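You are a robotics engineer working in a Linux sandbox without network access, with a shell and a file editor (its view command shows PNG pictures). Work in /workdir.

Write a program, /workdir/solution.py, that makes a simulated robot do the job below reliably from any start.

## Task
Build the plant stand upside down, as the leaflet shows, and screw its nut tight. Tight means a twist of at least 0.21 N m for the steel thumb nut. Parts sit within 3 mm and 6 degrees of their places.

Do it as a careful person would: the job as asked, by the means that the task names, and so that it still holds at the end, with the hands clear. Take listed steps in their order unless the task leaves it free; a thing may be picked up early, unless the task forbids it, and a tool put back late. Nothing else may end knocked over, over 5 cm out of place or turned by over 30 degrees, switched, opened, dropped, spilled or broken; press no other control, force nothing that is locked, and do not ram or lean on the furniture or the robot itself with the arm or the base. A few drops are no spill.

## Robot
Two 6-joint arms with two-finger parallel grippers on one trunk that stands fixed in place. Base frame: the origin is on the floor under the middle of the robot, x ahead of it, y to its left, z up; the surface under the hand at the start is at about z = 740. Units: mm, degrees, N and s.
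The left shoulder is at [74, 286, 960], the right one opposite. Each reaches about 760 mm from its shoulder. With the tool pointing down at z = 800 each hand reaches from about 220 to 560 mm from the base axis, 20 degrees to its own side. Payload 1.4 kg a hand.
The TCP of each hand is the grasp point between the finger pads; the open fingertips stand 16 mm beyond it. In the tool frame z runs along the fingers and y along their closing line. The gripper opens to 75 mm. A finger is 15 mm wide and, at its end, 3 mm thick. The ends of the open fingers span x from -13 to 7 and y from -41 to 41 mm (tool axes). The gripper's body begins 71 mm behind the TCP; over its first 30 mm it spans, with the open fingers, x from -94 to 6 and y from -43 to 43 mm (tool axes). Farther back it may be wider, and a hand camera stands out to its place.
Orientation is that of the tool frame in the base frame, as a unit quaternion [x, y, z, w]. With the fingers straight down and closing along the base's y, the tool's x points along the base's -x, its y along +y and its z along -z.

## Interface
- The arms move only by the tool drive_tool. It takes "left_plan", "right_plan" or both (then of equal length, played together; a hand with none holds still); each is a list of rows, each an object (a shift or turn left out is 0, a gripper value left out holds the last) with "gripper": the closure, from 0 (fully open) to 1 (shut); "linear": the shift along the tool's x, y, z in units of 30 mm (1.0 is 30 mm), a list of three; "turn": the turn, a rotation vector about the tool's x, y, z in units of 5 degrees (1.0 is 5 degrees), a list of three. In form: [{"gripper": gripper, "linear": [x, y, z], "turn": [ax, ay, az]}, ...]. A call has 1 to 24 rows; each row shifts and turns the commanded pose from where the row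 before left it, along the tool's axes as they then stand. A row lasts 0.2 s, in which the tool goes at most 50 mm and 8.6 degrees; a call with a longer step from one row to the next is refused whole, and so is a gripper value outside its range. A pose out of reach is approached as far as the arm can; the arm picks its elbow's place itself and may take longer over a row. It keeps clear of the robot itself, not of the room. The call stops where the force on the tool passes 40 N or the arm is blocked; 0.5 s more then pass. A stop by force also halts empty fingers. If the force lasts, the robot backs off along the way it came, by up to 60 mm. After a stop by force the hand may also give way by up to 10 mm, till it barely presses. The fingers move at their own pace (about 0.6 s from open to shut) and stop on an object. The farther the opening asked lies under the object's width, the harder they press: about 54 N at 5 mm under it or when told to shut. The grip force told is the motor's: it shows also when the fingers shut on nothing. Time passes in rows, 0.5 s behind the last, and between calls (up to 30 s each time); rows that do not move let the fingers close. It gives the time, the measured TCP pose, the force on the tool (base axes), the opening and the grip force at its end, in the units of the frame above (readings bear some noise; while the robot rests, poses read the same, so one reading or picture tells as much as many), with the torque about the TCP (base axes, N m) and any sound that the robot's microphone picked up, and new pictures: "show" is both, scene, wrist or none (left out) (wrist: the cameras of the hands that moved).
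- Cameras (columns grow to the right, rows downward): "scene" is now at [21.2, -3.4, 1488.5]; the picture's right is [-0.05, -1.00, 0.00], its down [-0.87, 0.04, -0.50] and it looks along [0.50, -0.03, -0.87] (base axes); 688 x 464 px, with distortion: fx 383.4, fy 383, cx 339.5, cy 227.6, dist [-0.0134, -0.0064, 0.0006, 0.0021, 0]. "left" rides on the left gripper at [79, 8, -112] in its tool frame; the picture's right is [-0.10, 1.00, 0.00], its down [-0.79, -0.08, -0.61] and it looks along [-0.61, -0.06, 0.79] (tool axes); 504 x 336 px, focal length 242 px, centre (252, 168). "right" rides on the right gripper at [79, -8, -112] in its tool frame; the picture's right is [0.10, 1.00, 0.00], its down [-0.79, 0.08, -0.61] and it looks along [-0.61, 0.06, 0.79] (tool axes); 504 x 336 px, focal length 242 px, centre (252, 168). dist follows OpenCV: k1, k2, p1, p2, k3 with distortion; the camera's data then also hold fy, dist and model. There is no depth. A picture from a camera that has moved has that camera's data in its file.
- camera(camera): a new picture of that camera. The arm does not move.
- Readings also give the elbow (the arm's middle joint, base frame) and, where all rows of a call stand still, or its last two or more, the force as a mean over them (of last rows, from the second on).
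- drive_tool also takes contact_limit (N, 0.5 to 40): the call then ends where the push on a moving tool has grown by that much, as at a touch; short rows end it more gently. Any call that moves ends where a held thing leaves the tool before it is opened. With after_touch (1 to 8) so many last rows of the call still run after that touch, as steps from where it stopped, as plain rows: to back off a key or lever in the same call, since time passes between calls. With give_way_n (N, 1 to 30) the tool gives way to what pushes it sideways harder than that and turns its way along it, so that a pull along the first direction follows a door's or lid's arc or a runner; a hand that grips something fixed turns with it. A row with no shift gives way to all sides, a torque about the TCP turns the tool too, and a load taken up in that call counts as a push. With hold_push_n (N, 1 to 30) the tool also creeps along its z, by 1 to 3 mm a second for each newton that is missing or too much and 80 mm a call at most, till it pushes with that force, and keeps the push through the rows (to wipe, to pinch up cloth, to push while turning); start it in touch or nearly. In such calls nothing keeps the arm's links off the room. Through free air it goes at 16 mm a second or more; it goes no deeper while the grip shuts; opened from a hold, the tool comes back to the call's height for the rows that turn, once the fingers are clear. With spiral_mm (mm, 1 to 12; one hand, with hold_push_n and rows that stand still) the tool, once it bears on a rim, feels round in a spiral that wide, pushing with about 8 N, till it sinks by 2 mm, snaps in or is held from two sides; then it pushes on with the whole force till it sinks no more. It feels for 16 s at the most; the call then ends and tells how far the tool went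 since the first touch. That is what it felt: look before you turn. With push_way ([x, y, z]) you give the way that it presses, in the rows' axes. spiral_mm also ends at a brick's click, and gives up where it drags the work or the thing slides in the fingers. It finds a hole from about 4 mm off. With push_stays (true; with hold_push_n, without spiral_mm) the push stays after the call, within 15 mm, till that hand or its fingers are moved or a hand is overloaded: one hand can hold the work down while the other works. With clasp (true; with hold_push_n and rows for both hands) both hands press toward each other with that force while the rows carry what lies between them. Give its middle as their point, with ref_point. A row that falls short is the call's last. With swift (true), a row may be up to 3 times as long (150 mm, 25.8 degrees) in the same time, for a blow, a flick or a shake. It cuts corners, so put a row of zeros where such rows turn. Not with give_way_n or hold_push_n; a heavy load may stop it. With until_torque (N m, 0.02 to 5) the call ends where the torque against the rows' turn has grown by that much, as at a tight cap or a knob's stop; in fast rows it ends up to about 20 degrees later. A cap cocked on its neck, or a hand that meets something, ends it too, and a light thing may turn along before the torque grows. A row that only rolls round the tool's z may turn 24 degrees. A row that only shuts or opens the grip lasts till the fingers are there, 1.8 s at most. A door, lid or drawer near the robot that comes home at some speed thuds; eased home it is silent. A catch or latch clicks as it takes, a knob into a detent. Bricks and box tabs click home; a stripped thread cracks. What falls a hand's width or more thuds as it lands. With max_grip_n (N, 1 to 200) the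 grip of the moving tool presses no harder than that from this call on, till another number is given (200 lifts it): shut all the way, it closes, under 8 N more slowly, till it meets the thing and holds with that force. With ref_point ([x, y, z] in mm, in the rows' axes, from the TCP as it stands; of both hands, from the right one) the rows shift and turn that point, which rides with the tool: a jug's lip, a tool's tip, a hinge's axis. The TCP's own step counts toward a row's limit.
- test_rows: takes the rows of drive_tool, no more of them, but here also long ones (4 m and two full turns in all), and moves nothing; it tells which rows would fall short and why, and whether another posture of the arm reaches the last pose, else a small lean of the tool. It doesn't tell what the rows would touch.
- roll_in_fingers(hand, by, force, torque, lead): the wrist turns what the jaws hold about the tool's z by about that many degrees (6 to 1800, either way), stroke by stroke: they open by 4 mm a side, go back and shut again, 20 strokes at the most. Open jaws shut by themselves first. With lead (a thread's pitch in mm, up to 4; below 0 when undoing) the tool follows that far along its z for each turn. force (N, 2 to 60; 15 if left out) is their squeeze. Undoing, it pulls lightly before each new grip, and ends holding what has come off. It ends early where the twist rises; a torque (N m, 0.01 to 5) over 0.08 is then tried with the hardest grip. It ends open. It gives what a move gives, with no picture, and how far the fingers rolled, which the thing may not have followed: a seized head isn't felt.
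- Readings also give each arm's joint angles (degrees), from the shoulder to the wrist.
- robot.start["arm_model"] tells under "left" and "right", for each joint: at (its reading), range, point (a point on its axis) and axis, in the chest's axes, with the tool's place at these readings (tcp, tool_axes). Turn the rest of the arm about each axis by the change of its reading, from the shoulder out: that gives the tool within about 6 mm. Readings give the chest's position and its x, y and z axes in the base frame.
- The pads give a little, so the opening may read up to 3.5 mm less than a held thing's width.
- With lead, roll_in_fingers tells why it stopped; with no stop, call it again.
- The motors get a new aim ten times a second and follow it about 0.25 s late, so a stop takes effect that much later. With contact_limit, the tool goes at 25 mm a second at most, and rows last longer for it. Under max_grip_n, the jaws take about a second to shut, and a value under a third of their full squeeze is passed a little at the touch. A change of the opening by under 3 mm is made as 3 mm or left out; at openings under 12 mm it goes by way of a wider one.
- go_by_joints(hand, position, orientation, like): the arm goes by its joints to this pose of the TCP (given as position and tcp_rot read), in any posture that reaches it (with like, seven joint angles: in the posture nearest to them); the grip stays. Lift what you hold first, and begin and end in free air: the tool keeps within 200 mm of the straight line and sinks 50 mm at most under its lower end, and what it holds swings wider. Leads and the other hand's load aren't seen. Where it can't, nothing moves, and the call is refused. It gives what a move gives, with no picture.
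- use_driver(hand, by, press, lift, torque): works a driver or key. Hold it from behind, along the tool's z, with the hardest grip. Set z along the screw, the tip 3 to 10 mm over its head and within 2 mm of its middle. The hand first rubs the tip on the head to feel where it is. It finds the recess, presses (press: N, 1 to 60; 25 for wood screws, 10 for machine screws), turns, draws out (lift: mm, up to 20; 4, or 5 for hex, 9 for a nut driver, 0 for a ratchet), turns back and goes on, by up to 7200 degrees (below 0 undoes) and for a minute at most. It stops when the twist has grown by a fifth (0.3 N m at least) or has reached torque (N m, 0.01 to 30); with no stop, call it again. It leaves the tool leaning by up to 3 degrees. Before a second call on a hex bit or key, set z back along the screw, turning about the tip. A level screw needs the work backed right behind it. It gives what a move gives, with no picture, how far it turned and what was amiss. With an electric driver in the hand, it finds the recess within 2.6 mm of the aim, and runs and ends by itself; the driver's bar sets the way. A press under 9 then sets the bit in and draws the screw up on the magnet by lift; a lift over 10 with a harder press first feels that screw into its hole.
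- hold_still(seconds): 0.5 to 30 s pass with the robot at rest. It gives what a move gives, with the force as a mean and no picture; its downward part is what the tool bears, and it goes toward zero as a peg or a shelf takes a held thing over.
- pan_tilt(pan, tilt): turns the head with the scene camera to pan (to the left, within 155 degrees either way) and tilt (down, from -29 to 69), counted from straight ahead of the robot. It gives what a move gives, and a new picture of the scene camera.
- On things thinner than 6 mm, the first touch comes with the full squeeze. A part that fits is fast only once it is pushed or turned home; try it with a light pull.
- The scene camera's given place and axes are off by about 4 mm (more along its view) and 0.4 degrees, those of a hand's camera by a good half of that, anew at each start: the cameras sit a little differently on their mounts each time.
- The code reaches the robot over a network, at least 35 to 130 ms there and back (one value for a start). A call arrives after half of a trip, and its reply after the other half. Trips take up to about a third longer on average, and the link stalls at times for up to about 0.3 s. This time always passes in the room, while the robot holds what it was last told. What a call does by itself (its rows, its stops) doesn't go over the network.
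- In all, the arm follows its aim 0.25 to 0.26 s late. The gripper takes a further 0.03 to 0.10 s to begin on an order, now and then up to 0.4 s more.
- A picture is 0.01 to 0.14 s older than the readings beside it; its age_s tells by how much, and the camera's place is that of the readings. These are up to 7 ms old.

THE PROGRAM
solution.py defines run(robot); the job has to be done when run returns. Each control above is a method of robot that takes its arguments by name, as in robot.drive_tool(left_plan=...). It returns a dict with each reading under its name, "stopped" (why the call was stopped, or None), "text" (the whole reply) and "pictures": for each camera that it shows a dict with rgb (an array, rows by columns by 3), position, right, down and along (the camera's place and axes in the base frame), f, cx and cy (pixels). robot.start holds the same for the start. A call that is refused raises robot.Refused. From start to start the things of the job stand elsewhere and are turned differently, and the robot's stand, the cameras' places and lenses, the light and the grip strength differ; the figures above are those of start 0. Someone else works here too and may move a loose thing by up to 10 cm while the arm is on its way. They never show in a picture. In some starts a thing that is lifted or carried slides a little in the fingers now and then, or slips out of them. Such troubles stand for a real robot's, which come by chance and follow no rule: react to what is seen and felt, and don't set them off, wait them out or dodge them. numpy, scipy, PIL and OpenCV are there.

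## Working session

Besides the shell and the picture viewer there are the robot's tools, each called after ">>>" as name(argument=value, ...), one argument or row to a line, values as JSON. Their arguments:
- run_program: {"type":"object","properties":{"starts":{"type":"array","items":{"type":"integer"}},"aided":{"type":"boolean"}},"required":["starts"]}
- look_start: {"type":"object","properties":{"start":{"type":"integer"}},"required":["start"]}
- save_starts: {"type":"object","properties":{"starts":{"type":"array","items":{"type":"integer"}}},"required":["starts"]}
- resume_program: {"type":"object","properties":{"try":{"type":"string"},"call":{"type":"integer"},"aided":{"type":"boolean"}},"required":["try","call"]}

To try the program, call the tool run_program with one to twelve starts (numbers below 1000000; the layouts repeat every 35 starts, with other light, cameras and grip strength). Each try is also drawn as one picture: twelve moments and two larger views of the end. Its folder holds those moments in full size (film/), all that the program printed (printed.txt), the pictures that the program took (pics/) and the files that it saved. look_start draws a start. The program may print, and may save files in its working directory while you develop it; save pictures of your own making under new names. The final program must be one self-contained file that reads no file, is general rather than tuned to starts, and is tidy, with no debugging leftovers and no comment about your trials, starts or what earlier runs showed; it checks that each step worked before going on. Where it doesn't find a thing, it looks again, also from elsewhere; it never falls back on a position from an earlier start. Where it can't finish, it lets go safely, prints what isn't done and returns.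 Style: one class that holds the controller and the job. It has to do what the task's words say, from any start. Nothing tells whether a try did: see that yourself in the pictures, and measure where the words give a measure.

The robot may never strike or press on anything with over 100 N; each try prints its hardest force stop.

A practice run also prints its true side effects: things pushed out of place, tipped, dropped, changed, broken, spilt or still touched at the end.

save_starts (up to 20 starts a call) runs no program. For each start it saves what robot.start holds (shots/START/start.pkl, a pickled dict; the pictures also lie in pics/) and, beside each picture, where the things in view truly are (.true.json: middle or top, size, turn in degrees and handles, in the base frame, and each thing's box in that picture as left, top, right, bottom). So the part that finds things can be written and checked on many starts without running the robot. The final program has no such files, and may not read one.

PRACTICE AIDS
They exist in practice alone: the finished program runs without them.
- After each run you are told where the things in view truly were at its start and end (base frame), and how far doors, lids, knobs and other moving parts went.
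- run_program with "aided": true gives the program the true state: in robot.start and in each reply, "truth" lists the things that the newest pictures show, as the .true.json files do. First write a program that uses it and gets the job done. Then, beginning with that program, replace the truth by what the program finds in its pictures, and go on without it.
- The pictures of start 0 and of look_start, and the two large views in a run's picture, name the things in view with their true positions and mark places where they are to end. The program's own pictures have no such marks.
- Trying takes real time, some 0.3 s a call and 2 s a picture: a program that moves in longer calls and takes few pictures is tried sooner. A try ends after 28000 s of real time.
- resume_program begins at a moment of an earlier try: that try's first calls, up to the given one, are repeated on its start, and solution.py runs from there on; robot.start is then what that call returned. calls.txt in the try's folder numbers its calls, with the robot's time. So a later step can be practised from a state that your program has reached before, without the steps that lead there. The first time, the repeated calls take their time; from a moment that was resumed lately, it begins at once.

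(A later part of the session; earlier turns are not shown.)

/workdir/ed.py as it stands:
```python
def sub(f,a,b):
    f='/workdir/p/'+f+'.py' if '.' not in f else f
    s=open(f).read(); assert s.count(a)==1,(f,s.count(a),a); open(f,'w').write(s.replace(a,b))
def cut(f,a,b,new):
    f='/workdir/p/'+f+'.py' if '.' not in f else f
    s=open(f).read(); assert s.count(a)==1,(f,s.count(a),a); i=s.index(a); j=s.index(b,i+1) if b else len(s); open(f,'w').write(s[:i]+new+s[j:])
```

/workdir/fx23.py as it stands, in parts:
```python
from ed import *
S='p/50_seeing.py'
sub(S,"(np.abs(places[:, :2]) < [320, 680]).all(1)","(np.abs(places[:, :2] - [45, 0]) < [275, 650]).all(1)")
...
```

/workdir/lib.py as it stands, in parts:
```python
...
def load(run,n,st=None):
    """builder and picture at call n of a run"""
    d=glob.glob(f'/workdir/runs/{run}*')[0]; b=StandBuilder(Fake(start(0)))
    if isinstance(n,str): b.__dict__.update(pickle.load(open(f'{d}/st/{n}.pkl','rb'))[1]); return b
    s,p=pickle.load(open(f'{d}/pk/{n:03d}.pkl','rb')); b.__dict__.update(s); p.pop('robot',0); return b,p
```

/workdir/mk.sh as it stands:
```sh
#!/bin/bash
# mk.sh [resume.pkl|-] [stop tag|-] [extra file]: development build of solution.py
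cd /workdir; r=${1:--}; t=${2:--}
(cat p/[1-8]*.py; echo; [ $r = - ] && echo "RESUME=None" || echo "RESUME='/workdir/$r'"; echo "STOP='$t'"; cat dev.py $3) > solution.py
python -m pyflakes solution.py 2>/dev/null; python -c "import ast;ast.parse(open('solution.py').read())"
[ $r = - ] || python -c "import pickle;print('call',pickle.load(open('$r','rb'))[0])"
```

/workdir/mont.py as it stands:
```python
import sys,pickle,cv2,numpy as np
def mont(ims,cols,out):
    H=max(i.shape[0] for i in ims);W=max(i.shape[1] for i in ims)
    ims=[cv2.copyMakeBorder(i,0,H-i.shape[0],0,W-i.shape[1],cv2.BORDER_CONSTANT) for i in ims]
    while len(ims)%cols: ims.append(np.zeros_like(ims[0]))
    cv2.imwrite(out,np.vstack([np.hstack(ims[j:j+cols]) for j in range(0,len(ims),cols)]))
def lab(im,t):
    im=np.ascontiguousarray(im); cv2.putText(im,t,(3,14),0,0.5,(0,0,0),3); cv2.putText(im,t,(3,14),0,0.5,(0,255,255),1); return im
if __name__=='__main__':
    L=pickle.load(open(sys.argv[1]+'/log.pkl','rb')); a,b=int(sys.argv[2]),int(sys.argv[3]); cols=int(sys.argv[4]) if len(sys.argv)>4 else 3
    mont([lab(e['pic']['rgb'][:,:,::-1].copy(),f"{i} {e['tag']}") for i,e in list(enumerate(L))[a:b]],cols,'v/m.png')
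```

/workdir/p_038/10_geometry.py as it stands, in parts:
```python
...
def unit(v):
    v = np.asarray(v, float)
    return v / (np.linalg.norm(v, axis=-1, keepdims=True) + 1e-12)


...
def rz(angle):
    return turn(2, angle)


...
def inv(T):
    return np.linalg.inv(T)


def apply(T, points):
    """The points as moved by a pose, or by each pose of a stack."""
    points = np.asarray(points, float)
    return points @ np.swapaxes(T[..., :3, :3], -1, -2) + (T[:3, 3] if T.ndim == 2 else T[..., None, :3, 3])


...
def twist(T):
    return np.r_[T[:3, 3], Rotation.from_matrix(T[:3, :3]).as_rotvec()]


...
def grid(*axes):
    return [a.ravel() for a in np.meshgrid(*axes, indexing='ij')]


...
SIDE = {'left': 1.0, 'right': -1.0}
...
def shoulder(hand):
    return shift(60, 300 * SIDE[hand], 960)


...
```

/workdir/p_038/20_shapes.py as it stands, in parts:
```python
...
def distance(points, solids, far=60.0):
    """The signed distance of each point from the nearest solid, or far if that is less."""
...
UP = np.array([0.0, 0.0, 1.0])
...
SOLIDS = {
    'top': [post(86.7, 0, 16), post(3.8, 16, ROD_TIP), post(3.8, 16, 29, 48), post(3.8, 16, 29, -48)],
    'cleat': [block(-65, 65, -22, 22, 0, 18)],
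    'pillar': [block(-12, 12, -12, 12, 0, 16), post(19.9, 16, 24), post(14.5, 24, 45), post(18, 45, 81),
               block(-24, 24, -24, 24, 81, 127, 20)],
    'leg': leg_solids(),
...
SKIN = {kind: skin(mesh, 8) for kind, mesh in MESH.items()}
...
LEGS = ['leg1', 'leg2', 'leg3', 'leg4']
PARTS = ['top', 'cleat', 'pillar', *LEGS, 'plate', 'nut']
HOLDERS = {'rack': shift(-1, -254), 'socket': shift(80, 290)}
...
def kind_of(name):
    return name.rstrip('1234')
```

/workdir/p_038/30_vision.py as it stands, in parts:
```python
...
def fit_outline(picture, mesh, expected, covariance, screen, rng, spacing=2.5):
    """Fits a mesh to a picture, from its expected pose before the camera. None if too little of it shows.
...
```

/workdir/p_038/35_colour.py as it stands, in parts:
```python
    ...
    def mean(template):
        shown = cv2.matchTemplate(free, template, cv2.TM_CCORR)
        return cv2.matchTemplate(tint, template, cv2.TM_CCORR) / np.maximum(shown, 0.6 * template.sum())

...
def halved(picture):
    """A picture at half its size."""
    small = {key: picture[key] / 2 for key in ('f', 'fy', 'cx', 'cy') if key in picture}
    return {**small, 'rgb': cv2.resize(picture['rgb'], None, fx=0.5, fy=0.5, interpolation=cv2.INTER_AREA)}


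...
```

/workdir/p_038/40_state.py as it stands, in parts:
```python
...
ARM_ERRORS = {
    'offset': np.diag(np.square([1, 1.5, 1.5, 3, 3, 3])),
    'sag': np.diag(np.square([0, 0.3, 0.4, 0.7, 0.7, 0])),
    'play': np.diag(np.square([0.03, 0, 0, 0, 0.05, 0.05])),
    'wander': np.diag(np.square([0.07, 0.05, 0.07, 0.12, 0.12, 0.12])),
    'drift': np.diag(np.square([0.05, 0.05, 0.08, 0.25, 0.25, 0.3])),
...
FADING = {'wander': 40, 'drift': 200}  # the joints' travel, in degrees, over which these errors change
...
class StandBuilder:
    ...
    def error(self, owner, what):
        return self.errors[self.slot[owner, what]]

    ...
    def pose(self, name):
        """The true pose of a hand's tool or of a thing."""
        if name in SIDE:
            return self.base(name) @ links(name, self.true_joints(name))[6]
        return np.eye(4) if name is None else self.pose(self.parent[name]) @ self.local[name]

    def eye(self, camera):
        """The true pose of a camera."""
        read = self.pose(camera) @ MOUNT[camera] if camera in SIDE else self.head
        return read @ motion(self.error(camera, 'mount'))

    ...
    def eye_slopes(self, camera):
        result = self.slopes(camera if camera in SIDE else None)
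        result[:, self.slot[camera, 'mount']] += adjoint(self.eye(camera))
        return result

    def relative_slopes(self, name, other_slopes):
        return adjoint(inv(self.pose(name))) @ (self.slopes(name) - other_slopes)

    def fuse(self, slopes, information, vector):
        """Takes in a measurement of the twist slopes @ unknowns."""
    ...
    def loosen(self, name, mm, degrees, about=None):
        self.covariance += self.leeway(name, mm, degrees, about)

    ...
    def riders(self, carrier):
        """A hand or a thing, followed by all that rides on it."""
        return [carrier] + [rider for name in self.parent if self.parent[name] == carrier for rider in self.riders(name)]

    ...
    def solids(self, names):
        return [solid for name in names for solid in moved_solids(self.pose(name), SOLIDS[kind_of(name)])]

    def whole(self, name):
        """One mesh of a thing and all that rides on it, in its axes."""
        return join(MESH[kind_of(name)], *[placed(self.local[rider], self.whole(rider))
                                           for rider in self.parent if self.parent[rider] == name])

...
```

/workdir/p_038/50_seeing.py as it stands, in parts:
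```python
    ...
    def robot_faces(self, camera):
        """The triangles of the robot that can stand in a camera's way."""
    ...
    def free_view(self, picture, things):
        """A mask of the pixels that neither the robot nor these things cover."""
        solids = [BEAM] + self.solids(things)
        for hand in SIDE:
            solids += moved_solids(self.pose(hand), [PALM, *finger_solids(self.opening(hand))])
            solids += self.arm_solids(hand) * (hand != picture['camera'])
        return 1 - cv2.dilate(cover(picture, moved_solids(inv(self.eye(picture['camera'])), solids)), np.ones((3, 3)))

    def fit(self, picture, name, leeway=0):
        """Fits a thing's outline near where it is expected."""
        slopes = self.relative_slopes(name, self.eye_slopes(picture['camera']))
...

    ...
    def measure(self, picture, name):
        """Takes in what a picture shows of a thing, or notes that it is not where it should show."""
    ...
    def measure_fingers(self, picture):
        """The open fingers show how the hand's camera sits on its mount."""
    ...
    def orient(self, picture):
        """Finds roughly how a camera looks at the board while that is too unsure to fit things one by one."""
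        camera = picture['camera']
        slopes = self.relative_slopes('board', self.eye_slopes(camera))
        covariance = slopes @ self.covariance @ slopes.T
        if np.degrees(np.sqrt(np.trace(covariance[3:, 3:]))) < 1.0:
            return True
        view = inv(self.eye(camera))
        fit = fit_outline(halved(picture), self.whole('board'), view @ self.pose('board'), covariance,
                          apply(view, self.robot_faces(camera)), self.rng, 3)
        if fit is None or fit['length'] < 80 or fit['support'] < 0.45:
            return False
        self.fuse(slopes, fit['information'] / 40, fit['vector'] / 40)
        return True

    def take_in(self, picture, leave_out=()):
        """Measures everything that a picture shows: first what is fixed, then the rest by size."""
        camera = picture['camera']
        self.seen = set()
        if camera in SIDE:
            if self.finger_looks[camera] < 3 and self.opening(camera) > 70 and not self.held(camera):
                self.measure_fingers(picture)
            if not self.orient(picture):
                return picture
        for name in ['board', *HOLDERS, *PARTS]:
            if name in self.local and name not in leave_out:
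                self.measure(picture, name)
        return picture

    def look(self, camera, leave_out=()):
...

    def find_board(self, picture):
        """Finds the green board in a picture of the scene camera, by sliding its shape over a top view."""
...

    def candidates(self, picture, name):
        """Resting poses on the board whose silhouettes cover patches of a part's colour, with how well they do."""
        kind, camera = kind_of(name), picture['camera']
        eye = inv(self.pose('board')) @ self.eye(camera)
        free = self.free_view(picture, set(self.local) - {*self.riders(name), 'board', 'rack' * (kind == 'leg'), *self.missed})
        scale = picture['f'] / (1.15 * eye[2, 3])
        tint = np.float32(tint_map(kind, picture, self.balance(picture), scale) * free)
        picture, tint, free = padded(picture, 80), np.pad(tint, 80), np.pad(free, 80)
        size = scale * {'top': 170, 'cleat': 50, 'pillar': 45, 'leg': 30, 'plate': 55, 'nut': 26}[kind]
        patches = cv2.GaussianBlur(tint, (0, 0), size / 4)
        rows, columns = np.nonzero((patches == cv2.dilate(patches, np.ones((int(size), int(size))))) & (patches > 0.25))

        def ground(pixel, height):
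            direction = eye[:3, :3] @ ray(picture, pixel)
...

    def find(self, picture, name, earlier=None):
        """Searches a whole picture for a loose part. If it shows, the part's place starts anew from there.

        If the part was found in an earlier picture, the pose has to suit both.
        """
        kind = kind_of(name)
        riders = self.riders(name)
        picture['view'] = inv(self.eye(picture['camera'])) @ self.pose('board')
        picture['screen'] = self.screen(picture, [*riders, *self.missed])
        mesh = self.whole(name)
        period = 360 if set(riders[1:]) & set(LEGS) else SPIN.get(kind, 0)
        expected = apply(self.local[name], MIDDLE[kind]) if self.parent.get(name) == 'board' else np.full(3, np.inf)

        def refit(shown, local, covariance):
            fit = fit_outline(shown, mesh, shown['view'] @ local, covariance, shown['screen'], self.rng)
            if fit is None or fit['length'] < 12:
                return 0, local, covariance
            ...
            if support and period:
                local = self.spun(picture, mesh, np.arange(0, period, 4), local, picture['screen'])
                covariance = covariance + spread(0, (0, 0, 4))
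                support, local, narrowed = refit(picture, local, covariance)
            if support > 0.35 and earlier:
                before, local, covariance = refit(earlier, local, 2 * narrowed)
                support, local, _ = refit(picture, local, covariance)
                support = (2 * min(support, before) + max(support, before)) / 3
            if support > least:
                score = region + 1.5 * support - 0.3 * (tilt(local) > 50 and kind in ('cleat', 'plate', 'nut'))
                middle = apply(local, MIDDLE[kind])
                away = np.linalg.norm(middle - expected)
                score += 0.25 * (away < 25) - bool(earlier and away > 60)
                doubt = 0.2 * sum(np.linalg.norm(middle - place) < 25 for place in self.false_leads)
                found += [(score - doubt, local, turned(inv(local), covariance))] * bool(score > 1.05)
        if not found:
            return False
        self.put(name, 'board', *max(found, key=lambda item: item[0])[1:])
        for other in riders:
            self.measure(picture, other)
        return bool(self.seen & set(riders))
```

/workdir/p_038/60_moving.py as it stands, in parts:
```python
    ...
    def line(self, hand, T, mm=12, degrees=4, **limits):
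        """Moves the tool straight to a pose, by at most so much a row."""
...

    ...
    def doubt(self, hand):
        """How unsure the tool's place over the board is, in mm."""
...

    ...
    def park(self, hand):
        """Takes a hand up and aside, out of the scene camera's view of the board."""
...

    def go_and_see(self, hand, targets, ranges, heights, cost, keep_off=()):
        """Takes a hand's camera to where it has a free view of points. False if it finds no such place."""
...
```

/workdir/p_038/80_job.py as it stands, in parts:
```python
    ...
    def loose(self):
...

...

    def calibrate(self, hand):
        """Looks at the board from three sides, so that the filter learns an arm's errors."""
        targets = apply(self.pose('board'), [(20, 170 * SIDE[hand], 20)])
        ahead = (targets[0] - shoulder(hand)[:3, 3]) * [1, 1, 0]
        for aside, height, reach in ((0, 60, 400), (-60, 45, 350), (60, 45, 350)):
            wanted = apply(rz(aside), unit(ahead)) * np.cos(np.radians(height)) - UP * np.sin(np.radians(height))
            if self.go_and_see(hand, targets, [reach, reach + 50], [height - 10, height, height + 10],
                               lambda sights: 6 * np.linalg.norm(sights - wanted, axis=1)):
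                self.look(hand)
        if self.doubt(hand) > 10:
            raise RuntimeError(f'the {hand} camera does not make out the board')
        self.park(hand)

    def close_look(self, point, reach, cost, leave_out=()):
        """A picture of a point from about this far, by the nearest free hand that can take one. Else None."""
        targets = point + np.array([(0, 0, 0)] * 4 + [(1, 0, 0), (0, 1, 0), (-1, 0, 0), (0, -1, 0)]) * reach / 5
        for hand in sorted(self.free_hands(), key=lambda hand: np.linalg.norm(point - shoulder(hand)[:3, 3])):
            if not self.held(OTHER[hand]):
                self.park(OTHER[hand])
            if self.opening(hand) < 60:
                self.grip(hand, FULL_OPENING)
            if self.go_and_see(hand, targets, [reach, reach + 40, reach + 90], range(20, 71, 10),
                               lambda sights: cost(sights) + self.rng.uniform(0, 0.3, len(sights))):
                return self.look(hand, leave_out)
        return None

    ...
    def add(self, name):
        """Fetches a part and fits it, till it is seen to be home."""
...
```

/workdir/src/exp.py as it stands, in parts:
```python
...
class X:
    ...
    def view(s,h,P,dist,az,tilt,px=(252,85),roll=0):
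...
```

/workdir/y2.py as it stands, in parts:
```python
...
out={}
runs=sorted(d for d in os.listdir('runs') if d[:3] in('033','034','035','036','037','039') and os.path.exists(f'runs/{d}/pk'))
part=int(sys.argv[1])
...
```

```bash
cd /workdir; export OMP_NUM_THREADS=1 OPENBLAS_NUM_THREADS=1; sed -i "s/('033','034'/('034'/" y2.py; (time python y2.py 0) 2>&1 | tail -4 & (python y2.py 1) 2>&1 | tail -3; wait
cat > y3.py <<'EOF'
"""replay of the calibration pictures with the current code; miss against cal_truth"""
from lib import *
C={}
for k in (0,1): C|=pickle.load(open(f'cal_truth{k}.pkl','rb'))
runs=sorted({r for r,_ in C})
if len(sys.argv)>1 and sys.argv[1] in '01': runs=runs[int(sys.argv[1])::2]
elif len(sys.argv)>1: runs=[r for r in runs if any(a in r for a in sys.argv[1:])]
seed=int(os.environ.get('SEED',0))
def miss(b,c):
    T=inv(b.eye(c['cam']))@b.pose('board'); t=twist(c['pose']@inv(T)); return np.linalg.norm(t[:3]),np.degrees(np.linalg.norm(t[3:]))
for run in runs:
    ks=sorted(n for r,n in C if r==run); b=None; line={h:'' for h in SIDE}; t0=time.process_time()
    for n in ks:
        s,p=load(run,n); c=C[run,n]; h=c['cam']
        if b is None: b=s; b.rng=np.random.default_rng(seed)
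        else:
            travel=np.abs(s.joints[h]-b.joints[h])+10
            for what,deg in FADING.items():
                keep,at=np.exp(-(1.6+np.linalg.norm(travel))/deg),b.slot[h,what]
                b.errors[at]*=keep; b.covariance[at,:]*=keep; b.covariance[:,at]*=keep; b.covariance[at,at]+=(1-keep**2)*ARM_ERRORS[what]
            b.joints,b.slack,b.reply=s.joints,s.slack,s.reply
            for o in s.local:
                if c['k']==4 and o not in HOLDERS and o!='board' and o not in LEGS: b.loosen(o,(1,1,0),(0,0,1)) if o in b.local else 0
        m0=miss(b,c); b.take_in(p); m1=miss(b,c)
        line[h]+=f" | {m0[0]:4.1f},{m0[1]:3.1f}>{m1[0]:4.1f},{m1[1]:3.1f}{'?' if c['support']<.6 or c['length']<300 else ' '}"
    for h in SIDE: print(run[:3]+run[9:],h[0],line[h],b.error(h,'offset').round(0),f'{time.process_time()-t0:.1f}s')
EOF
python y3.py 0 > y3_0.txt & python y3.py 1 > y3_1.txt; wait; cat y3_0.txt y3_1.txt | sort > y3_old.txt; wc -l y3_old.txt; python - <<'EOF'
import re
for l in open('/workdir/y3_old.txt'):
    v=re.findall(r'([\d.]+),([\d.]+)> ?([\d.]+),([\d.]+)(.)',l)
    if any(float(x[2])>5 and x[4]!='?' for x in v): print(l.rstrip())
EOF
```

```text
real	3m6.018s
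user	3m1.496s
sys	0m1.234s
215
112 y3_old.txt
034137 l  | 29.2,4.3>29.2,0.7  | 29.8,0.1>28.8,0.2  | 29.3,0.6>29.4,0.4  [ 0.  0. -0.  1.  1. -4.] 34.9s
034137 r  | 33.2,2.5>42.0,1.9  | 14.2,2.5>14.2,2.4? | 50.4,2.4>30.8,0.8  | 47.6,2.4>48.5,1.2  [ 0. -4.  3.  2.  0.  3.] 34.9s
035172 l  |  8.0,4.4> 5.1,0.5  |  3.1,0.5> 0.9,0.2  |  3.8,0.8> 1.5,0.1  [ 0.  1. -1.  1.  1. -4.] 0.9s
036216 l  |  4.4,2.5> 5.2,0.6  |  2.5,0.4> 1.7,0.2  |  4.4,1.6> 3.5,0.4  |  2.4,0.2> 1.4,0.3  [ 0.  0.  0.  1.  1. -2.] 1.1s
039265 l  | 22.5,7.9>18.1,2.1  | 21.4,2.3>20.6,3.0  | 24.2,4.1>24.0,4.1  | 28.6,3.1>29.9,2.3  [-0.  2.  3. -0. -3.  1.] 1.8s
039266 l  | 10.1,5.0> 5.1,0.6  |  1.7,0.3> 1.4,0.2  |  5.8,0.6> 3.0,0.3  |  1.9,0.3> 1.8,0.2  [ 0. -0.  0. -0.  1.  5.] 1.2s
```

```bash
cd /workdir; export OMP_NUM_THREADS=1 OPENBLAS_NUM_THREADS=1; cat > y4.py <<'EOF'
from lib import *
C={}
for k in (0,1): C|=pickle.load(open(f'cal_truth{k}.pkl','rb'))
def tw(T): return (twist(T)*[1,1,1,57.3,57.3,57.3]).round(1)
run,n='039_start265',5
c=C[run,n]
for seed in range(5):
    b,p=load(run,n); b.rng=np.random.default_rng(seed); cam='left'
    b.measure_fingers(p)
    sl=b.relative_slopes('board',b.eye_slopes(cam)); cov=sl@b.covariance@sl.T; view=inv(b.eye(cam))
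    f=fit_outline(halved(p),b.whole('board'),view@b.pose('board'),cov,apply(view,b.robot_faces(cam)),b.rng,3)
    print(seed,'fit',round(f['support'],2),round(f['length']),round(f['surprise']),tw(c['pose']@inv(f['pose'])))
    b.fuse(sl,f['information']/40,f['vector']/40); print('   fused',tw(c['pose']@inv(inv(b.eye(cam))@b.pose('board'))))
    for name in ['board',*HOLDERS,*PARTS]:
        g=b.fit(p,name)
        b.measure(p,name)
        if g and g['length']>12 and seed<2: print('     ',name,round(g['support'],2),round(g['surprise']),tw(c['pose']@inv(inv(b.eye(cam))@b.pose('board'))))
EOF
python y4.py
```

```text
0 fit 0.75 386 6 [13.8 -4.7  9.  -0.4 -1.9 -0.1]
   fused [ 13.6 -10.9   5.2  -1.6  -2.    0. ]
      board 0.68 2 [15.8 -9.6  8.5 -1.  -2.3  0.2]
      socket 0.85 5 [ 17.5 -12.3   9.   -1.5  -2.4   0.2]
      top 0.64 27 [14.9 -8.7  8.8 -1.  -2.1  0.1]
      pillar 0.78 35 [13.6 -8.2  8.8 -0.9 -2.   0.1]
      plate 0.9 1 [13.5 -8.2  8.9 -0.9 -1.9  0.1]
      nut 0.86 10 [13.7 -8.6  8.7 -1.  -1.9  0.1]
1 fit 0.8 378 8 [ 3.8 -0.2  1.2  0.1 -0.4 -0.1]
   fused [ 7.9 -9.5 -2.7 -1.5 -1.  -0.1]
      board 0.81 3 [ 1.5 -0.8 -0.6 -0.1 -0.1 -0. ]
      socket 0.82 7 [ 4.3 -2.3 -0.2 -0.3 -0.5 -0. ]
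      top 0.67 1 [ 2.9 -2.3  0.1 -0.3 -0.3 -0. ]
      pillar 0.79 21 [ 1.7 -1.9  0.2 -0.2 -0.1 -0. ]
      plate 0.91 0 [ 1.7 -1.8  0.2 -0.2 -0.1 -0. ]
      nut 0.88 1 [ 1.7 -1.7  0.3 -0.2 -0.1 -0. ]
2 fit 0.75 384 6 [13.6 -4.3  9.2 -0.4 -1.9 -0.1]
   fused [ 13.6 -10.7   5.3  -1.5  -2.   -0. ]
3 fit 0.76 384 6 [13.7 -4.1  9.2 -0.3 -1.9 -0.1]
   fused [ 13.6 -10.6   5.4  -1.5  -2.   -0. ]
4 fit 0.75 384 6 [13.8 -4.1  9.3 -0.3 -1.9 -0.1]
   fused [ 13.7 -10.6   5.5  -1.5  -2.   -0. ]
```

```bash
cd /workdir; grep -n "def distance" -A22 p/*.py | cut -d- -f3- | head -30; grep -n "^SKIN\|^SOLIDS\|^MIDDLE\|^def skin" -A6 p/20_shapes.py | cut -c1-170; cat ed.py; for f in runs/03[4-9]*/log.txt; do grep -m6 " look \(left\|right\)" $f | awk -v f=$f '{n=gsub(/:[01]\./,"&"); if(n<4) print f,$0}'; done | cut -c1-200
```

```text
p/20_shapes.py:90:def distance(points, solids, far=60.0):
    """The signed distance of each point from the nearest solid, or far if that is less."""
    result = np.full(len(points), far, float)
    x, y, z = np.ascontiguousarray(points.T)
    for pose, half, rounding in solids:
        (cx, cy, cz), (ex, ey, ez) = pose[:3, 3], np.abs(pose[:3, :3]) @ half + far
        near = np.flatnonzero(np.abs(z - cz) < ez)
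        near = near[(np.abs(x[near] - cx) < ex) & (np.abs(y[near] - cy) < ey)]
        out = np.abs((points[near] - pose[:3, 3]) @ pose[:3, :3]) - half + [rounding, rounding, 0]
        side = signed_length(out[:, 0], out[:, 1]) - rounding
        result[near] = np.minimum(result[near], signed_length(side, out[:, 2]))
    return result


def signed_length(a, b):
    return np.hypot(np.maximum(a, 0), np.maximum(b, 0)) + np.minimum(np.maximum(a, b), 0)


# ---------------------------------------------------------------- the kit
# Each thing's frame lies in the middle of its underside. A leg's lies at the foot of its dovetail's
# neck, with x along the leg. The board's lies on its upper face, with x away from the robot.

UP = np.array([0.0, 0.0, 1.0])
65:def skin(mesh, spacing):
66-    """Points about this far apart all over a mesh, its corners first."""
67-    weights = np.array([(i, j, 14 - i - j) for i in range(15) for j in range(15 - i)]) / 14
68-    points = np.concatenate([mesh['faces'].reshape(-1, 3), (weights @ mesh['faces']).reshape(-1, 3)])
69-    return points[np.unique(np.round(points / spacing), axis=0, return_index=True)[1]]
70-
71-
--
176:SOLIDS = {
177-    'top': [post(86.7, 0, 16), post(3.8, 16, ROD_TIP), post(3.8, 16, 29, 48), post(3.8, 16, 29, -48)],
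178-    'cleat': [block(-65, 65, -22, 22, 0, 18)],
179-    'pillar': [block(-12, 12, -12, 12, 0, 16), post(19.9, 16, 24), post(14.5, 24, 45), post(18, 45, 81),
180-               block(-24, 24, -24, 24, 81, 127, 20)],
181-    'leg': leg_solids(),
182-    'plate': [post(30, 0, 2.9), post(10.45, 2.9, 12)],
--
189:SKIN = {kind: skin(mesh, 8) for kind, mesh in MESH.items()}
190-WEIGHT = {'top': 2.8, 'cleat': 0.6, 'pillar': 0.8, 'leg': 0.3, 'plate': 0.9, 'nut': 0.85}
191-LEGS = ['leg1', 'leg2', 'leg3', 'leg4']
192-PARTS = ['top', 'cleat', 'pillar', *LEGS, 'plate', 'nut']
193-HOLDERS = {'rack': shift(-1, -254), 'socket': shift(80, 290)}
194-IN_RACK = {leg: shift(-14.3, 84 - 56 * i, 9.5) @ ry(0.7) for i, leg in enumerate(LEGS)}
195-TABLE = block(-900, 900, -1200, 1200, -100, -BOARD_THICKNESS)
def sub(f,a,b):
    f='/workdir/p/'+f+'.py' if '.' not in f else f
    s=open(f).read(); assert s.count(a)==1,(f,s.count(a),a); open(f,'w').write(s.replace(a,b))
def cut(f,a,b,new):
    f='/workdir/p/'+f+'.py' if '.' not in f else f
    s=open(f).read(); assert s.count(a)==1,(f,s.count(a),a); i=s.index(a); j=s.index(b,i+1) if b else len(s); open(f,'w').write(s[:i]+new+s[j:])
runs/034_start137/log.txt [13 37s] look right doubt 24.3  MISSED leg2,socket,rack,leg3,leg1
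runs/039_start265/log.txt [9 25s] look left doubt 5.3  
```

```bash
cd /workdir; export OMP_NUM_THREADS=1 OPENBLAS_NUM_THREADS=1; cat > fx24.py <<'EOF'
from ed import *
cut('50_seeing',"        view = inv(self.eye(camera))\n        fit = fit_outline(halved(picture)","    def take_in(",'''        view = inv(self.eye(camera))
        mesh, expected, screen = self.whole('board'), view @ self.pose('board'), apply(view, self.robot_faces(camera))
        rough = [fit_outline(halved(picture), mesh, expected, scale * covariance, screen, self.rng, 3) for scale in (1, 2, 2, 4)]
        fit = max([fit_outline(picture, mesh, fit['pose'], covariance / 6, screen, self.rng) for fit in rough if fit],
                  key=evidence, default=None)
        if fit is None or fit['length'] < 150 or fit['support'] < 0.45:
            return False
        self.fuse(slopes, fit['information'] / 40, fit['information'] / 40 @ twist(inv(expected) @ fit['pose']))
        return True

''')
cut('80_job',"    def calibrate(self, hand):","    def close_look(",'''    def calibrate(self, hand):
        """Looks at the board from three sides, so that the filter learns an arm's errors.

        If a picture does not suit what the others have taught, the learning starts anew.
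        """
        targets = apply(self.pose('board'), [(20, 170 * SIDE[hand], 20)])
        ahead = (targets[0] - shoulder(hand)[:3, 3]) * [1, 1, 0]
        good = 0
        for aside, height, reach in [(0, 60, 400), (-60, 45, 350), (60, 45, 350)] * 3:
            wanted = apply(rz(aside), unit(ahead)) * np.cos(np.radians(height)) - UP * np.sin(np.radians(height))
            if good < 3 and self.go_and_see(hand, targets, [reach, reach + 50], [height - 10, height, height + 10],
                                            lambda sights: 6 * np.linalg.norm(sights - wanted, axis=1)):
                picture = self.look(hand)
                if len(self.seen) < 3:
                    for error, prior in ARM_ERRORS.items():
                        self.covariance[self.slot[hand, error], self.slot[hand, error]] += prior
                    self.take_in(picture)
                    good = 0
                good += len(self.seen) >= 3
        if self.doubt(hand) > 10:
            raise RuntimeError(f'the {hand} camera does not make out the board')
        self.park(hand)

''')
sub('20_shapes',"WEIGHT = {",'''CORE = {kind: core(SKIN[kind], solids) for kind, solids in SOLIDS.items() if kind in SKIN}
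WEIGHT = {''')
sub('20_shapes',"def signed_length(a, b):",'''def core(surface, solids):
    """Points spread through the inside of solids, whose surface is given."""
    points = np.stack(grid(*np.linspace(surface.min(0), surface.max(0), 11).T), -1)
    return points[distance(points, solids) < 0]


def signed_length(a, b):''')
sub('50_seeing',"    def find(self, picture, name, earlier=None):",'''    def rivals(self, name, local):
        """The other loose parts that take up the same space as a part at a pose on the board."""
        inside = apply(self.pose('board') @ local, CORE[kind_of(name)])
        return [other for other in self.loose() if other in self.local and other not in (name, 'top')
                and np.mean(distance(inside, self.solids([other])) < 0) > 0.15]

    def find(self, picture, name, earlier=None):''')
sub('50_seeing',"            if support > least:\n",'''            rivals = [self.fit(picture, other) for other in self.rivals(name, local) if other not in self.missed]
            if support > max([least] + [fit['support'] for fit in rivals if fit]):
''')
sub('50_seeing',"        for other in riders:\n            self.measure(picture, other)\n","        self.missed.update(self.rivals(name, self.local[name]))\n        for other in riders:\n            self.measure(picture, other)\n")
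EOF
python fx24.py; grep -n "def grid" -A4 p/*.py; sed -n 176,190p p/20_shapes.py; for s in 0 1 2; do SEED=$s python y3.py 265; done
cat > y5.py <<'EOF'
from lib import *
print({k:len(v) for k,v in CORE.items()})
b,p=load('039_start257',3); p={k:v for k,v in p.items()}; b.find_board(p)
for n in b.loose(): print(n,b.find(p,n),b.pose(n)[:3,3] if n in b.local else None)
for c in (452,454):
    b,p=load('039_start257',c); b.take_in(p); print(c,b.find(p,'nut'),b.pose('nut')[:3,3],b.missed)
EOF
python y5.py
```

```text
p/10_geometry.py:110:def grid(*axes):
p/10_geometry.py-111-    return [a.ravel() for a in np.meshgrid(*axes, indexing='ij')]
p/10_geometry.py-112-
p/10_geometry.py-113-
p/10_geometry.py-114-def between(A, B, mm, degrees):
                rim(ring(4.2, 0), -UP)),
    'board': board_mesh(),
    'rack': join(box(-43, 43, -117, 117, 0, 3.7), box(-39, -14.8, -114, 114, 3.7, 32),
                 box(18.9, 27.5, -114, 114, 3.7, 21.4)),
    'socket': join(box(-45, 45, -45, 45, 0, 4), box(-30, 30, -30, 30, 4, 22), rim(square(12.7, 22), UP)),
}
SOLIDS = {
    'top': [post(86.7, 0, 16), post(3.8, 16, ROD_TIP), post(3.8, 16, 29, 48), post(3.8, 16, 29, -48)],
    'cleat': [block(-65, 65, -22, 22, 0, 18)],
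    'pillar': [block(-12, 12, -12, 12, 0, 16), post(19.9, 16, 24), post(14.5, 24, 45), post(18, 45, 81),
               block(-24, 24, -24, 24, 81, 127, 20)],
    'leg': leg_solids(),
    'plate': [post(30, 0, 2.9), post(10.45, 2.9, 12)],
    'nut': [post(9.1, 0, 4.4), post(14.8, 4.4, 17.1)],
    'board': [block(-160, 160, -400, 400, -BOARD_THICKNESS, 0)],
039265 l  | 22.5,7.9> 3.0,0.3  |  8.0,0.4> 6.9,0.9  | 10.5,1.5> 1.9,0.3  |  5.8,0.4> 2.5,0.3  [-1. -0.  1.  7. -1.  0.] 5.2s
039265 r  |  3.4,3.0> 1.8,0.2  |  2.2,0.6> 1.6,0.2  |  1.4,0.3> 1.1,0.1  [-0. -0.  0. -1. -1.  3.] 5.2s
039265 l  | 22.5,7.9> 3.1,0.3  |  8.0,0.5> 7.4,0.9  | 12.0,1.8> 1.7,0.3  |  7.2,0.4> 2.5,0.3  [-1. -0.  1.  7. -1.  0.] 5.3s
039265 r  |  3.4,2.9> 2.1,0.3  |  2.2,0.6> 1.7,0.2  |  1.6,0.3> 1.1,0.1  [-0. -0.  0. -1. -1.  3.] 5.3s
039265 l  | 22.5,7.9> 2.9,0.3  |  8.0,0.4> 6.9,0.9  | 10.4,1.5> 1.8,0.3  |  5.7,0.4> 2.5,0.3  [-1. -0.  1.  7. -1.  0.] 5.0s
039265 r  |  3.4,3.0> 1.8,0.2  |  2.2,0.6> 1.6,0.2  |  1.4,0.3> 1.1,0.1  [-0. -0.  0. -1. -1.  3.] 5.0s
{'top': 9, 'cleat': 729, 'pillar': 449, 'leg': 429, 'plate': 201, 'nut': 618, 'board': 729, 'rack': 342, 'socket': 473}
top True [525.75  33.13 752.68]
cleat True [358.41 236.75 752.85]
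pillar True [587.76 263.94 771.99]
plate False None
nut True [631.32 199.86 752.81]
452 False [628.78 196.55 752.47] set()
454 True [484.9  417.78 753.23] set()
```

```bash
cd /workdir; export OMP_NUM_THREADS=1 OPENBLAS_NUM_THREADS=1; grep " find \| locate " runs/039_start257/log.txt | head -14 | cut -c1-150; cat > fx25.py <<'EOF'
from ed import *
sub('50_seeing',"            if name in self.local and name not in leave_out:\n                self.measure(picture, name)\n",
"""            if name in self.local and name not in leave_out and not self.ousted(name):
                self.measure(picture, name)
""")
sub('50_seeing',"    def find(self, picture, name, earlier=None):",'''    def ousted(self, name):
        """Whether another part has been found where a missed one was thought to be."""
        return name in self.missed and name in self.loose() and bool(set(self.rivals(name, self.local[name])) - self.missed)

    def find(self, picture, name, earlier=None):''')
EOF
python fx25.py; python y3.py 0 > y3_0.txt & python y3.py 1 > y3_1.txt; wait; cat y3_0.txt y3_1.txt | sort > y3_new.txt; python - <<'EOF'
import re,numpy as np
for f in ('old','new'):
    R=[]
    for l in open(f'/workdir/y3_{f}.txt'):
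        v=re.findall(r'([\d.]+),([\d.]+)> ?([\d.]+),([\d.]+)(.)',l)
        if l.startswith('034137') or l.startswith('039265'): continue
        if f=='new' and any(float(x[2])>4.5 and x[4]!='?' for x in v): print(l.rstrip())
        if len(v)>=3: R.append([[float(y) for y in x[:4]] for x in v[:3]])
    print(f,np.mean(R,0).round(2).tolist())
EOF
```

```text
[0 0s] find top True [528.9  34.2 752.1] yaw 90 tilt 0 top:0.78/217/0
[3 7s] find top True [525.8  33.1 752.6] yaw 90 tilt 0 top:0.78/218/0
[3 7s] find cleat True [358.4 236.7 752.8] yaw -0 tilt 0 cleat:0.81/102/1
[3 7s] find pillar True [587.5 263.8 772.4] yaw -93 tilt 85 pillar:0.77/131/0
[3 7s] find plate False 
[3 7s] find nut True [631.2 200.9 752.8] yaw 1 tilt 0 nut:0.63/15/0
[18 42s] find plate False 
[19 42s] find plate False 
[20 42s] find plate False 
[22 46s] find plate False 
[24 48s] find plate False 
[27 55s] find plate False 
[29 58s] find plate False 
[32 63s] find plate False 
old [[9.08, 3.53, 1.76, 0.21], [3.8, 0.63, 1.09, 0.14], [2.7, 0.55, 1.27, 0.18]]
03496 l  |  7.1,3.0> 4.6,0.5  |  3.6,0.4> 1.7,0.1  |  3.8,0.5> 4.1,0.5  |  0.5,0.4> 0.5,0.4? [ 0.  0.  1.  3. -1. -1.] 3.2s
035172 l  |  8.0,4.4> 5.0,0.5  |  3.0,0.5> 1.0,0.2  |  3.6,0.8> 1.4,0.1  [ 0.  1. -1.  1.  1. -4.] 3.0s
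036212 l  | 18.8,3.9> 4.6,0.5  |  5.6,0.5> 3.3,0.5  |  4.8,1.0> 3.5,0.4  |  6.2,0.8> 3.4,0.7  [-0.  0. -0.  3.  1.  2.] 3.5s
036216 l  |  4.4,2.5> 5.4,0.6  |  2.5,0.4> 1.7,0.2  |  4.7,1.5> 3.5,0.4  |  2.3,0.2> 1.5,0.3  [ 0.  0.  0.  1.  1. -2.] 3.9s
039266 l  | 10.1,5.0> 5.3,0.6  |  1.8,0.3> 1.5,0.2  |  6.2,0.7> 2.6,0.3  |  1.5,0.3> 1.7,0.3  [-0.  0. -0. -0.  1.  6.] 3.4s
new [[9.08, 3.52, 1.77, 0.22], [3.76, 0.62, 1.09, 0.14], [2.74, 0.55, 1.22, 0.17]]
```

```bash
cd /workdir; export OMP_NUM_THREADS=1 OPENBLAS_NUM_THREADS=1; grep " find \| locate " runs/039_start257/log.txt | sed -n 15,30p | cut -c1-150; cat > y5.py <<'EOF'
from lib import *
for c in (3,18,22,24,27,29,32,34,36):
    r=[]
    for drop in (0,1):
        b,p=load('039_start257',max(c,18)); 
        if c==3: continue
        b.take_in(p)
        if drop: b.missed.add('nut')
        r.append((b.find(p,'plate'),[round(x[0],2) for x in b.candidates(p,'plate')][:3]))
    print(c,r)
EOF
python y5.py; python ov.py 039_start257 3 0.7 18:300,60,620,300 22 24 34 36 42; sed -n 1,60p p/35_colour.py
```

```text
[34 65s] find plate False 
[36 68s] find plate False 
[38 72s] find plate False 
[38 72s] locate plate False
[40 76s] find cleat True [359.2 235.9 752.2] yaw -1 tilt 1 cleat:0.91/275/0
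[40 76s] locate cleat True
[42 81s] find top True [525.3  32.3 752.3] yaw 90 tilt 1 top:0.74/455/0
[42 81s] locate top True
[100 151s] find pillar True [588.6 265.  771.6] yaw -91 tilt 86 pillar:0.87/342/0
[102 158s] find pillar True [588.4 265.8 771.9] yaw -91 tilt 87 pillar:0.84/370/0
[102 158s] locate pillar True
[104 164s] find top True [392.7  19.8 753.1] yaw 73 tilt 0 top:0.71/386/0 cleat:0.98/222/2
[104 164s] locate top True
[293 390s] find top True [393.1  18.9 752. ] yaw 60 tilt 0 top:0.67/280/0 cleat:0.89/160/2 pillar:0.79/206/2 leg1:0.78/170/2 leg2:0.95/53/1
[293 390s] locate top True
[357 474s] find top True [376.9 -10.3 752.3] yaw 15 tilt 0 top:0.67/228/0 cleat:0.90/145/2 pillar:0.89/179/3 leg1:0.91/79/1 leg2:0.86/86/1
3 []
18 [(False, [np.float32(0.38), np.float32(0.37), np.float32(0.36)]), (False, [np.float32(0.38), np.float32(0.37), np.float32(0.36)])]
22 [(False, []), (True, [np.float32(0.63), np.float32(0.63), np.float32(0.62)])]
24 [(False, [np.float32(0.31), np.float32(0.31), np.float32(0.31)]), (False, [np.float32(0.31), np.float32(0.31), np.float32(0.31)])]
27 [(False, [np.float32(0.33), np.float32(0.33), np.float32(0.33)]), (False, [np.float32(0.33), np.float32(0.33), np.float32(0.33)])]
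29 [(False, []), (False, [])]
32 [(False, [np.float32(0.22), np.float32(0.22), np.float32(0.22)]), (False, [np.float32(0.22), np.float32(0.22), np.float32(0.22)])]
34 [(False, []), (False, [])]
36 [(False, []), (True, [np.float32(0.51), np.float32(0.51), np.float32(0.48)])]
# ---------------------------------------------------------------- colours and resting poses

def colour_features(rgb):
    """Red over green, blue over green and brightness, as logarithms."""
    red, green, blue = np.moveaxis(np.log(np.float32(rgb) + 8), -1, 0)
    return np.stack([red - green, blue - green, green], -1)


def ramp(value, zero, one):
    return np.clip((value - zero) / (one - zero), 0, 1)


def sample(image, pixels):
    return image[np.round(pixels[..., 1]).astype(int), np.round(pixels[..., 0]).astype(int)]


def tint_map(kind, picture, board_colour, pixels_per_mm):
    """How well each pixel's colour, taken relative to the board's, suits a kind of part: 0 to 1."""
    features = colour_features(cv2.GaussianBlur(picture['rgb'], (0, 0), 0.6))
    red, blue, light = np.moveaxis(features - board_colour, -1, 0)
    if kind in ('top', 'pillar'):
        return ramp(red - 0.12 * np.clip(-light, -0.5, 0), 0.33, 0.45) * ramp(light, -1.5, -0.9) * ramp(blue, -0.7, -0.5)
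    if kind == 'leg':
        return ramp(red, 0.15, 0.27) * ramp(light, -0.2, -0.6)
    window = 2 * int(pixels_per_mm * {'cleat': 80, 'plate': 70, 'nut': 36}[kind]) + 1
    ground = colour_features(cv2.medianBlur(picture['rgb'], min(window, 151)))
    odd = ramp(np.linalg.norm((features - ground) * [1, 1, 0.22], axis=-1), 0.05, 0.13) * ramp(red, 0.03, 0.09)
    if kind == 'cleat':
        return odd * ramp(red, 0.42, 0.32) * ramp(light, -0.1, 0.3) * ramp(blue, -0.45, -0.3)
    if kind == 'plate':
        return odd * np.maximum(ramp(blue + 0.8 * red, 0.05, -0.1), 0.75 * ramp(light, 0.3, 0.55))
    return odd * ramp(red, 0.34, 0.26) * ramp(blue, -0.22, -0.12)


def cover(picture, solids):
    """A mask of the pixels that solids, given in the camera's axes, cover."""
    image = np.zeros(picture['rgb'].shape[:2], np.uint8)
    for solid in solids:
        points = corners(solid).reshape(-1, 3)
        ahead, behind = points[points[:, 2] > 15, None], points[points[:, 2] <= 15]
        cuts = ahead + (behind - ahead) * (ahead[..., 2:] - 15) / (ahead - behind)[..., 2:]
        points = np.r_[ahead[:, 0], cuts.reshape(-1, 3)]
        if len(points) > 2:
            hull = cv2.convexHull(np.int32(np.clip(project(picture, points), -20000, 20000) * 16))
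            cv2.fillConvexPoly(image, hull, 1, shift=4)
    return image


def overlap(mask, tint, free, reach):
    """Slides a silhouette by up to reach pixels to where it holds the most tint and has the least around it."""
    u, v, width, height = cv2.boundingRect(mask)
    if min(width, height) < 3:
        return 0, np.zeros(2)
    band = max(min(width, height) // 7, 2)
    inside = np.float32(np.pad(mask[v:v + height, u:u + width], band))
    around = cv2.dilate(inside, np.ones((2 * band + 1, 2 * band + 1))) - inside
    tint, free = (np.float32(np.pad(image, band + reach)[v:v + height + 2 * (band + reach),
                                                         u:u + width + 2 * (band + reach)]) for image in (tint, free))

    def mean(template):
```

View /workdir/v/m.png

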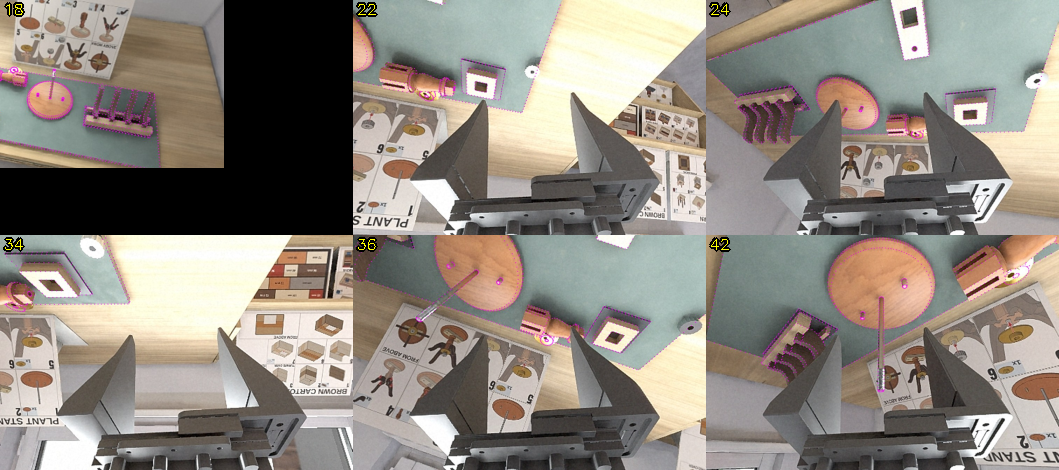

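```bash
cd /workdir; export OMP_NUM_THREADS=1 OPENBLAS_NUM_THREADS=1; cat > fx26.py <<'EOF'
from ed import *
sub('50_seeing',"""        free = self.free_view(picture, set(self.local) - {*self.riders(name), 'board', 'rack' * (kind == 'leg'), *self.missed})
""","""        free = self.free_view(picture, set(self.local) - {*self.see_through(name), 'board', 'rack' * (kind == 'leg')})
""")
sub('50_seeing',"self.screen(picture, [*riders, *self.missed])","self.screen(picture, self.see_through(name))")
sub('50_seeing',"    def candidates(self, picture, name):",'''    def see_through(self, name):
        """What does not count as hiding a part that is searched for. A glint on that part may pass for the nut."""
        return [*self.riders(name), *self.missed, 'nut']

    def candidates(self, picture, name):''')
EOF
python fx26.py; cat > y5.py <<'EOF'
from lib import *
for c in (22,36):
    b,p=load('039_start257',c); b.take_in(p)
    print(c,b.find(p,'plate'),b.pose('plate')[:3,3],b.missed); b.take_in(p); print(b.missed, b.find(p,'nut'),b.pose('nut')[:3,3],b.missed)
EOF
python y5.py; ./mk.sh; cp -r p p_040
```

```text
22 True [637.69 192.04 746.34] set()
set() True [501.53 420.66 752.66] set()
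36 True [634.78 196.02 747.73] set()
set() True [501.95 420.87 752.44] set()
```

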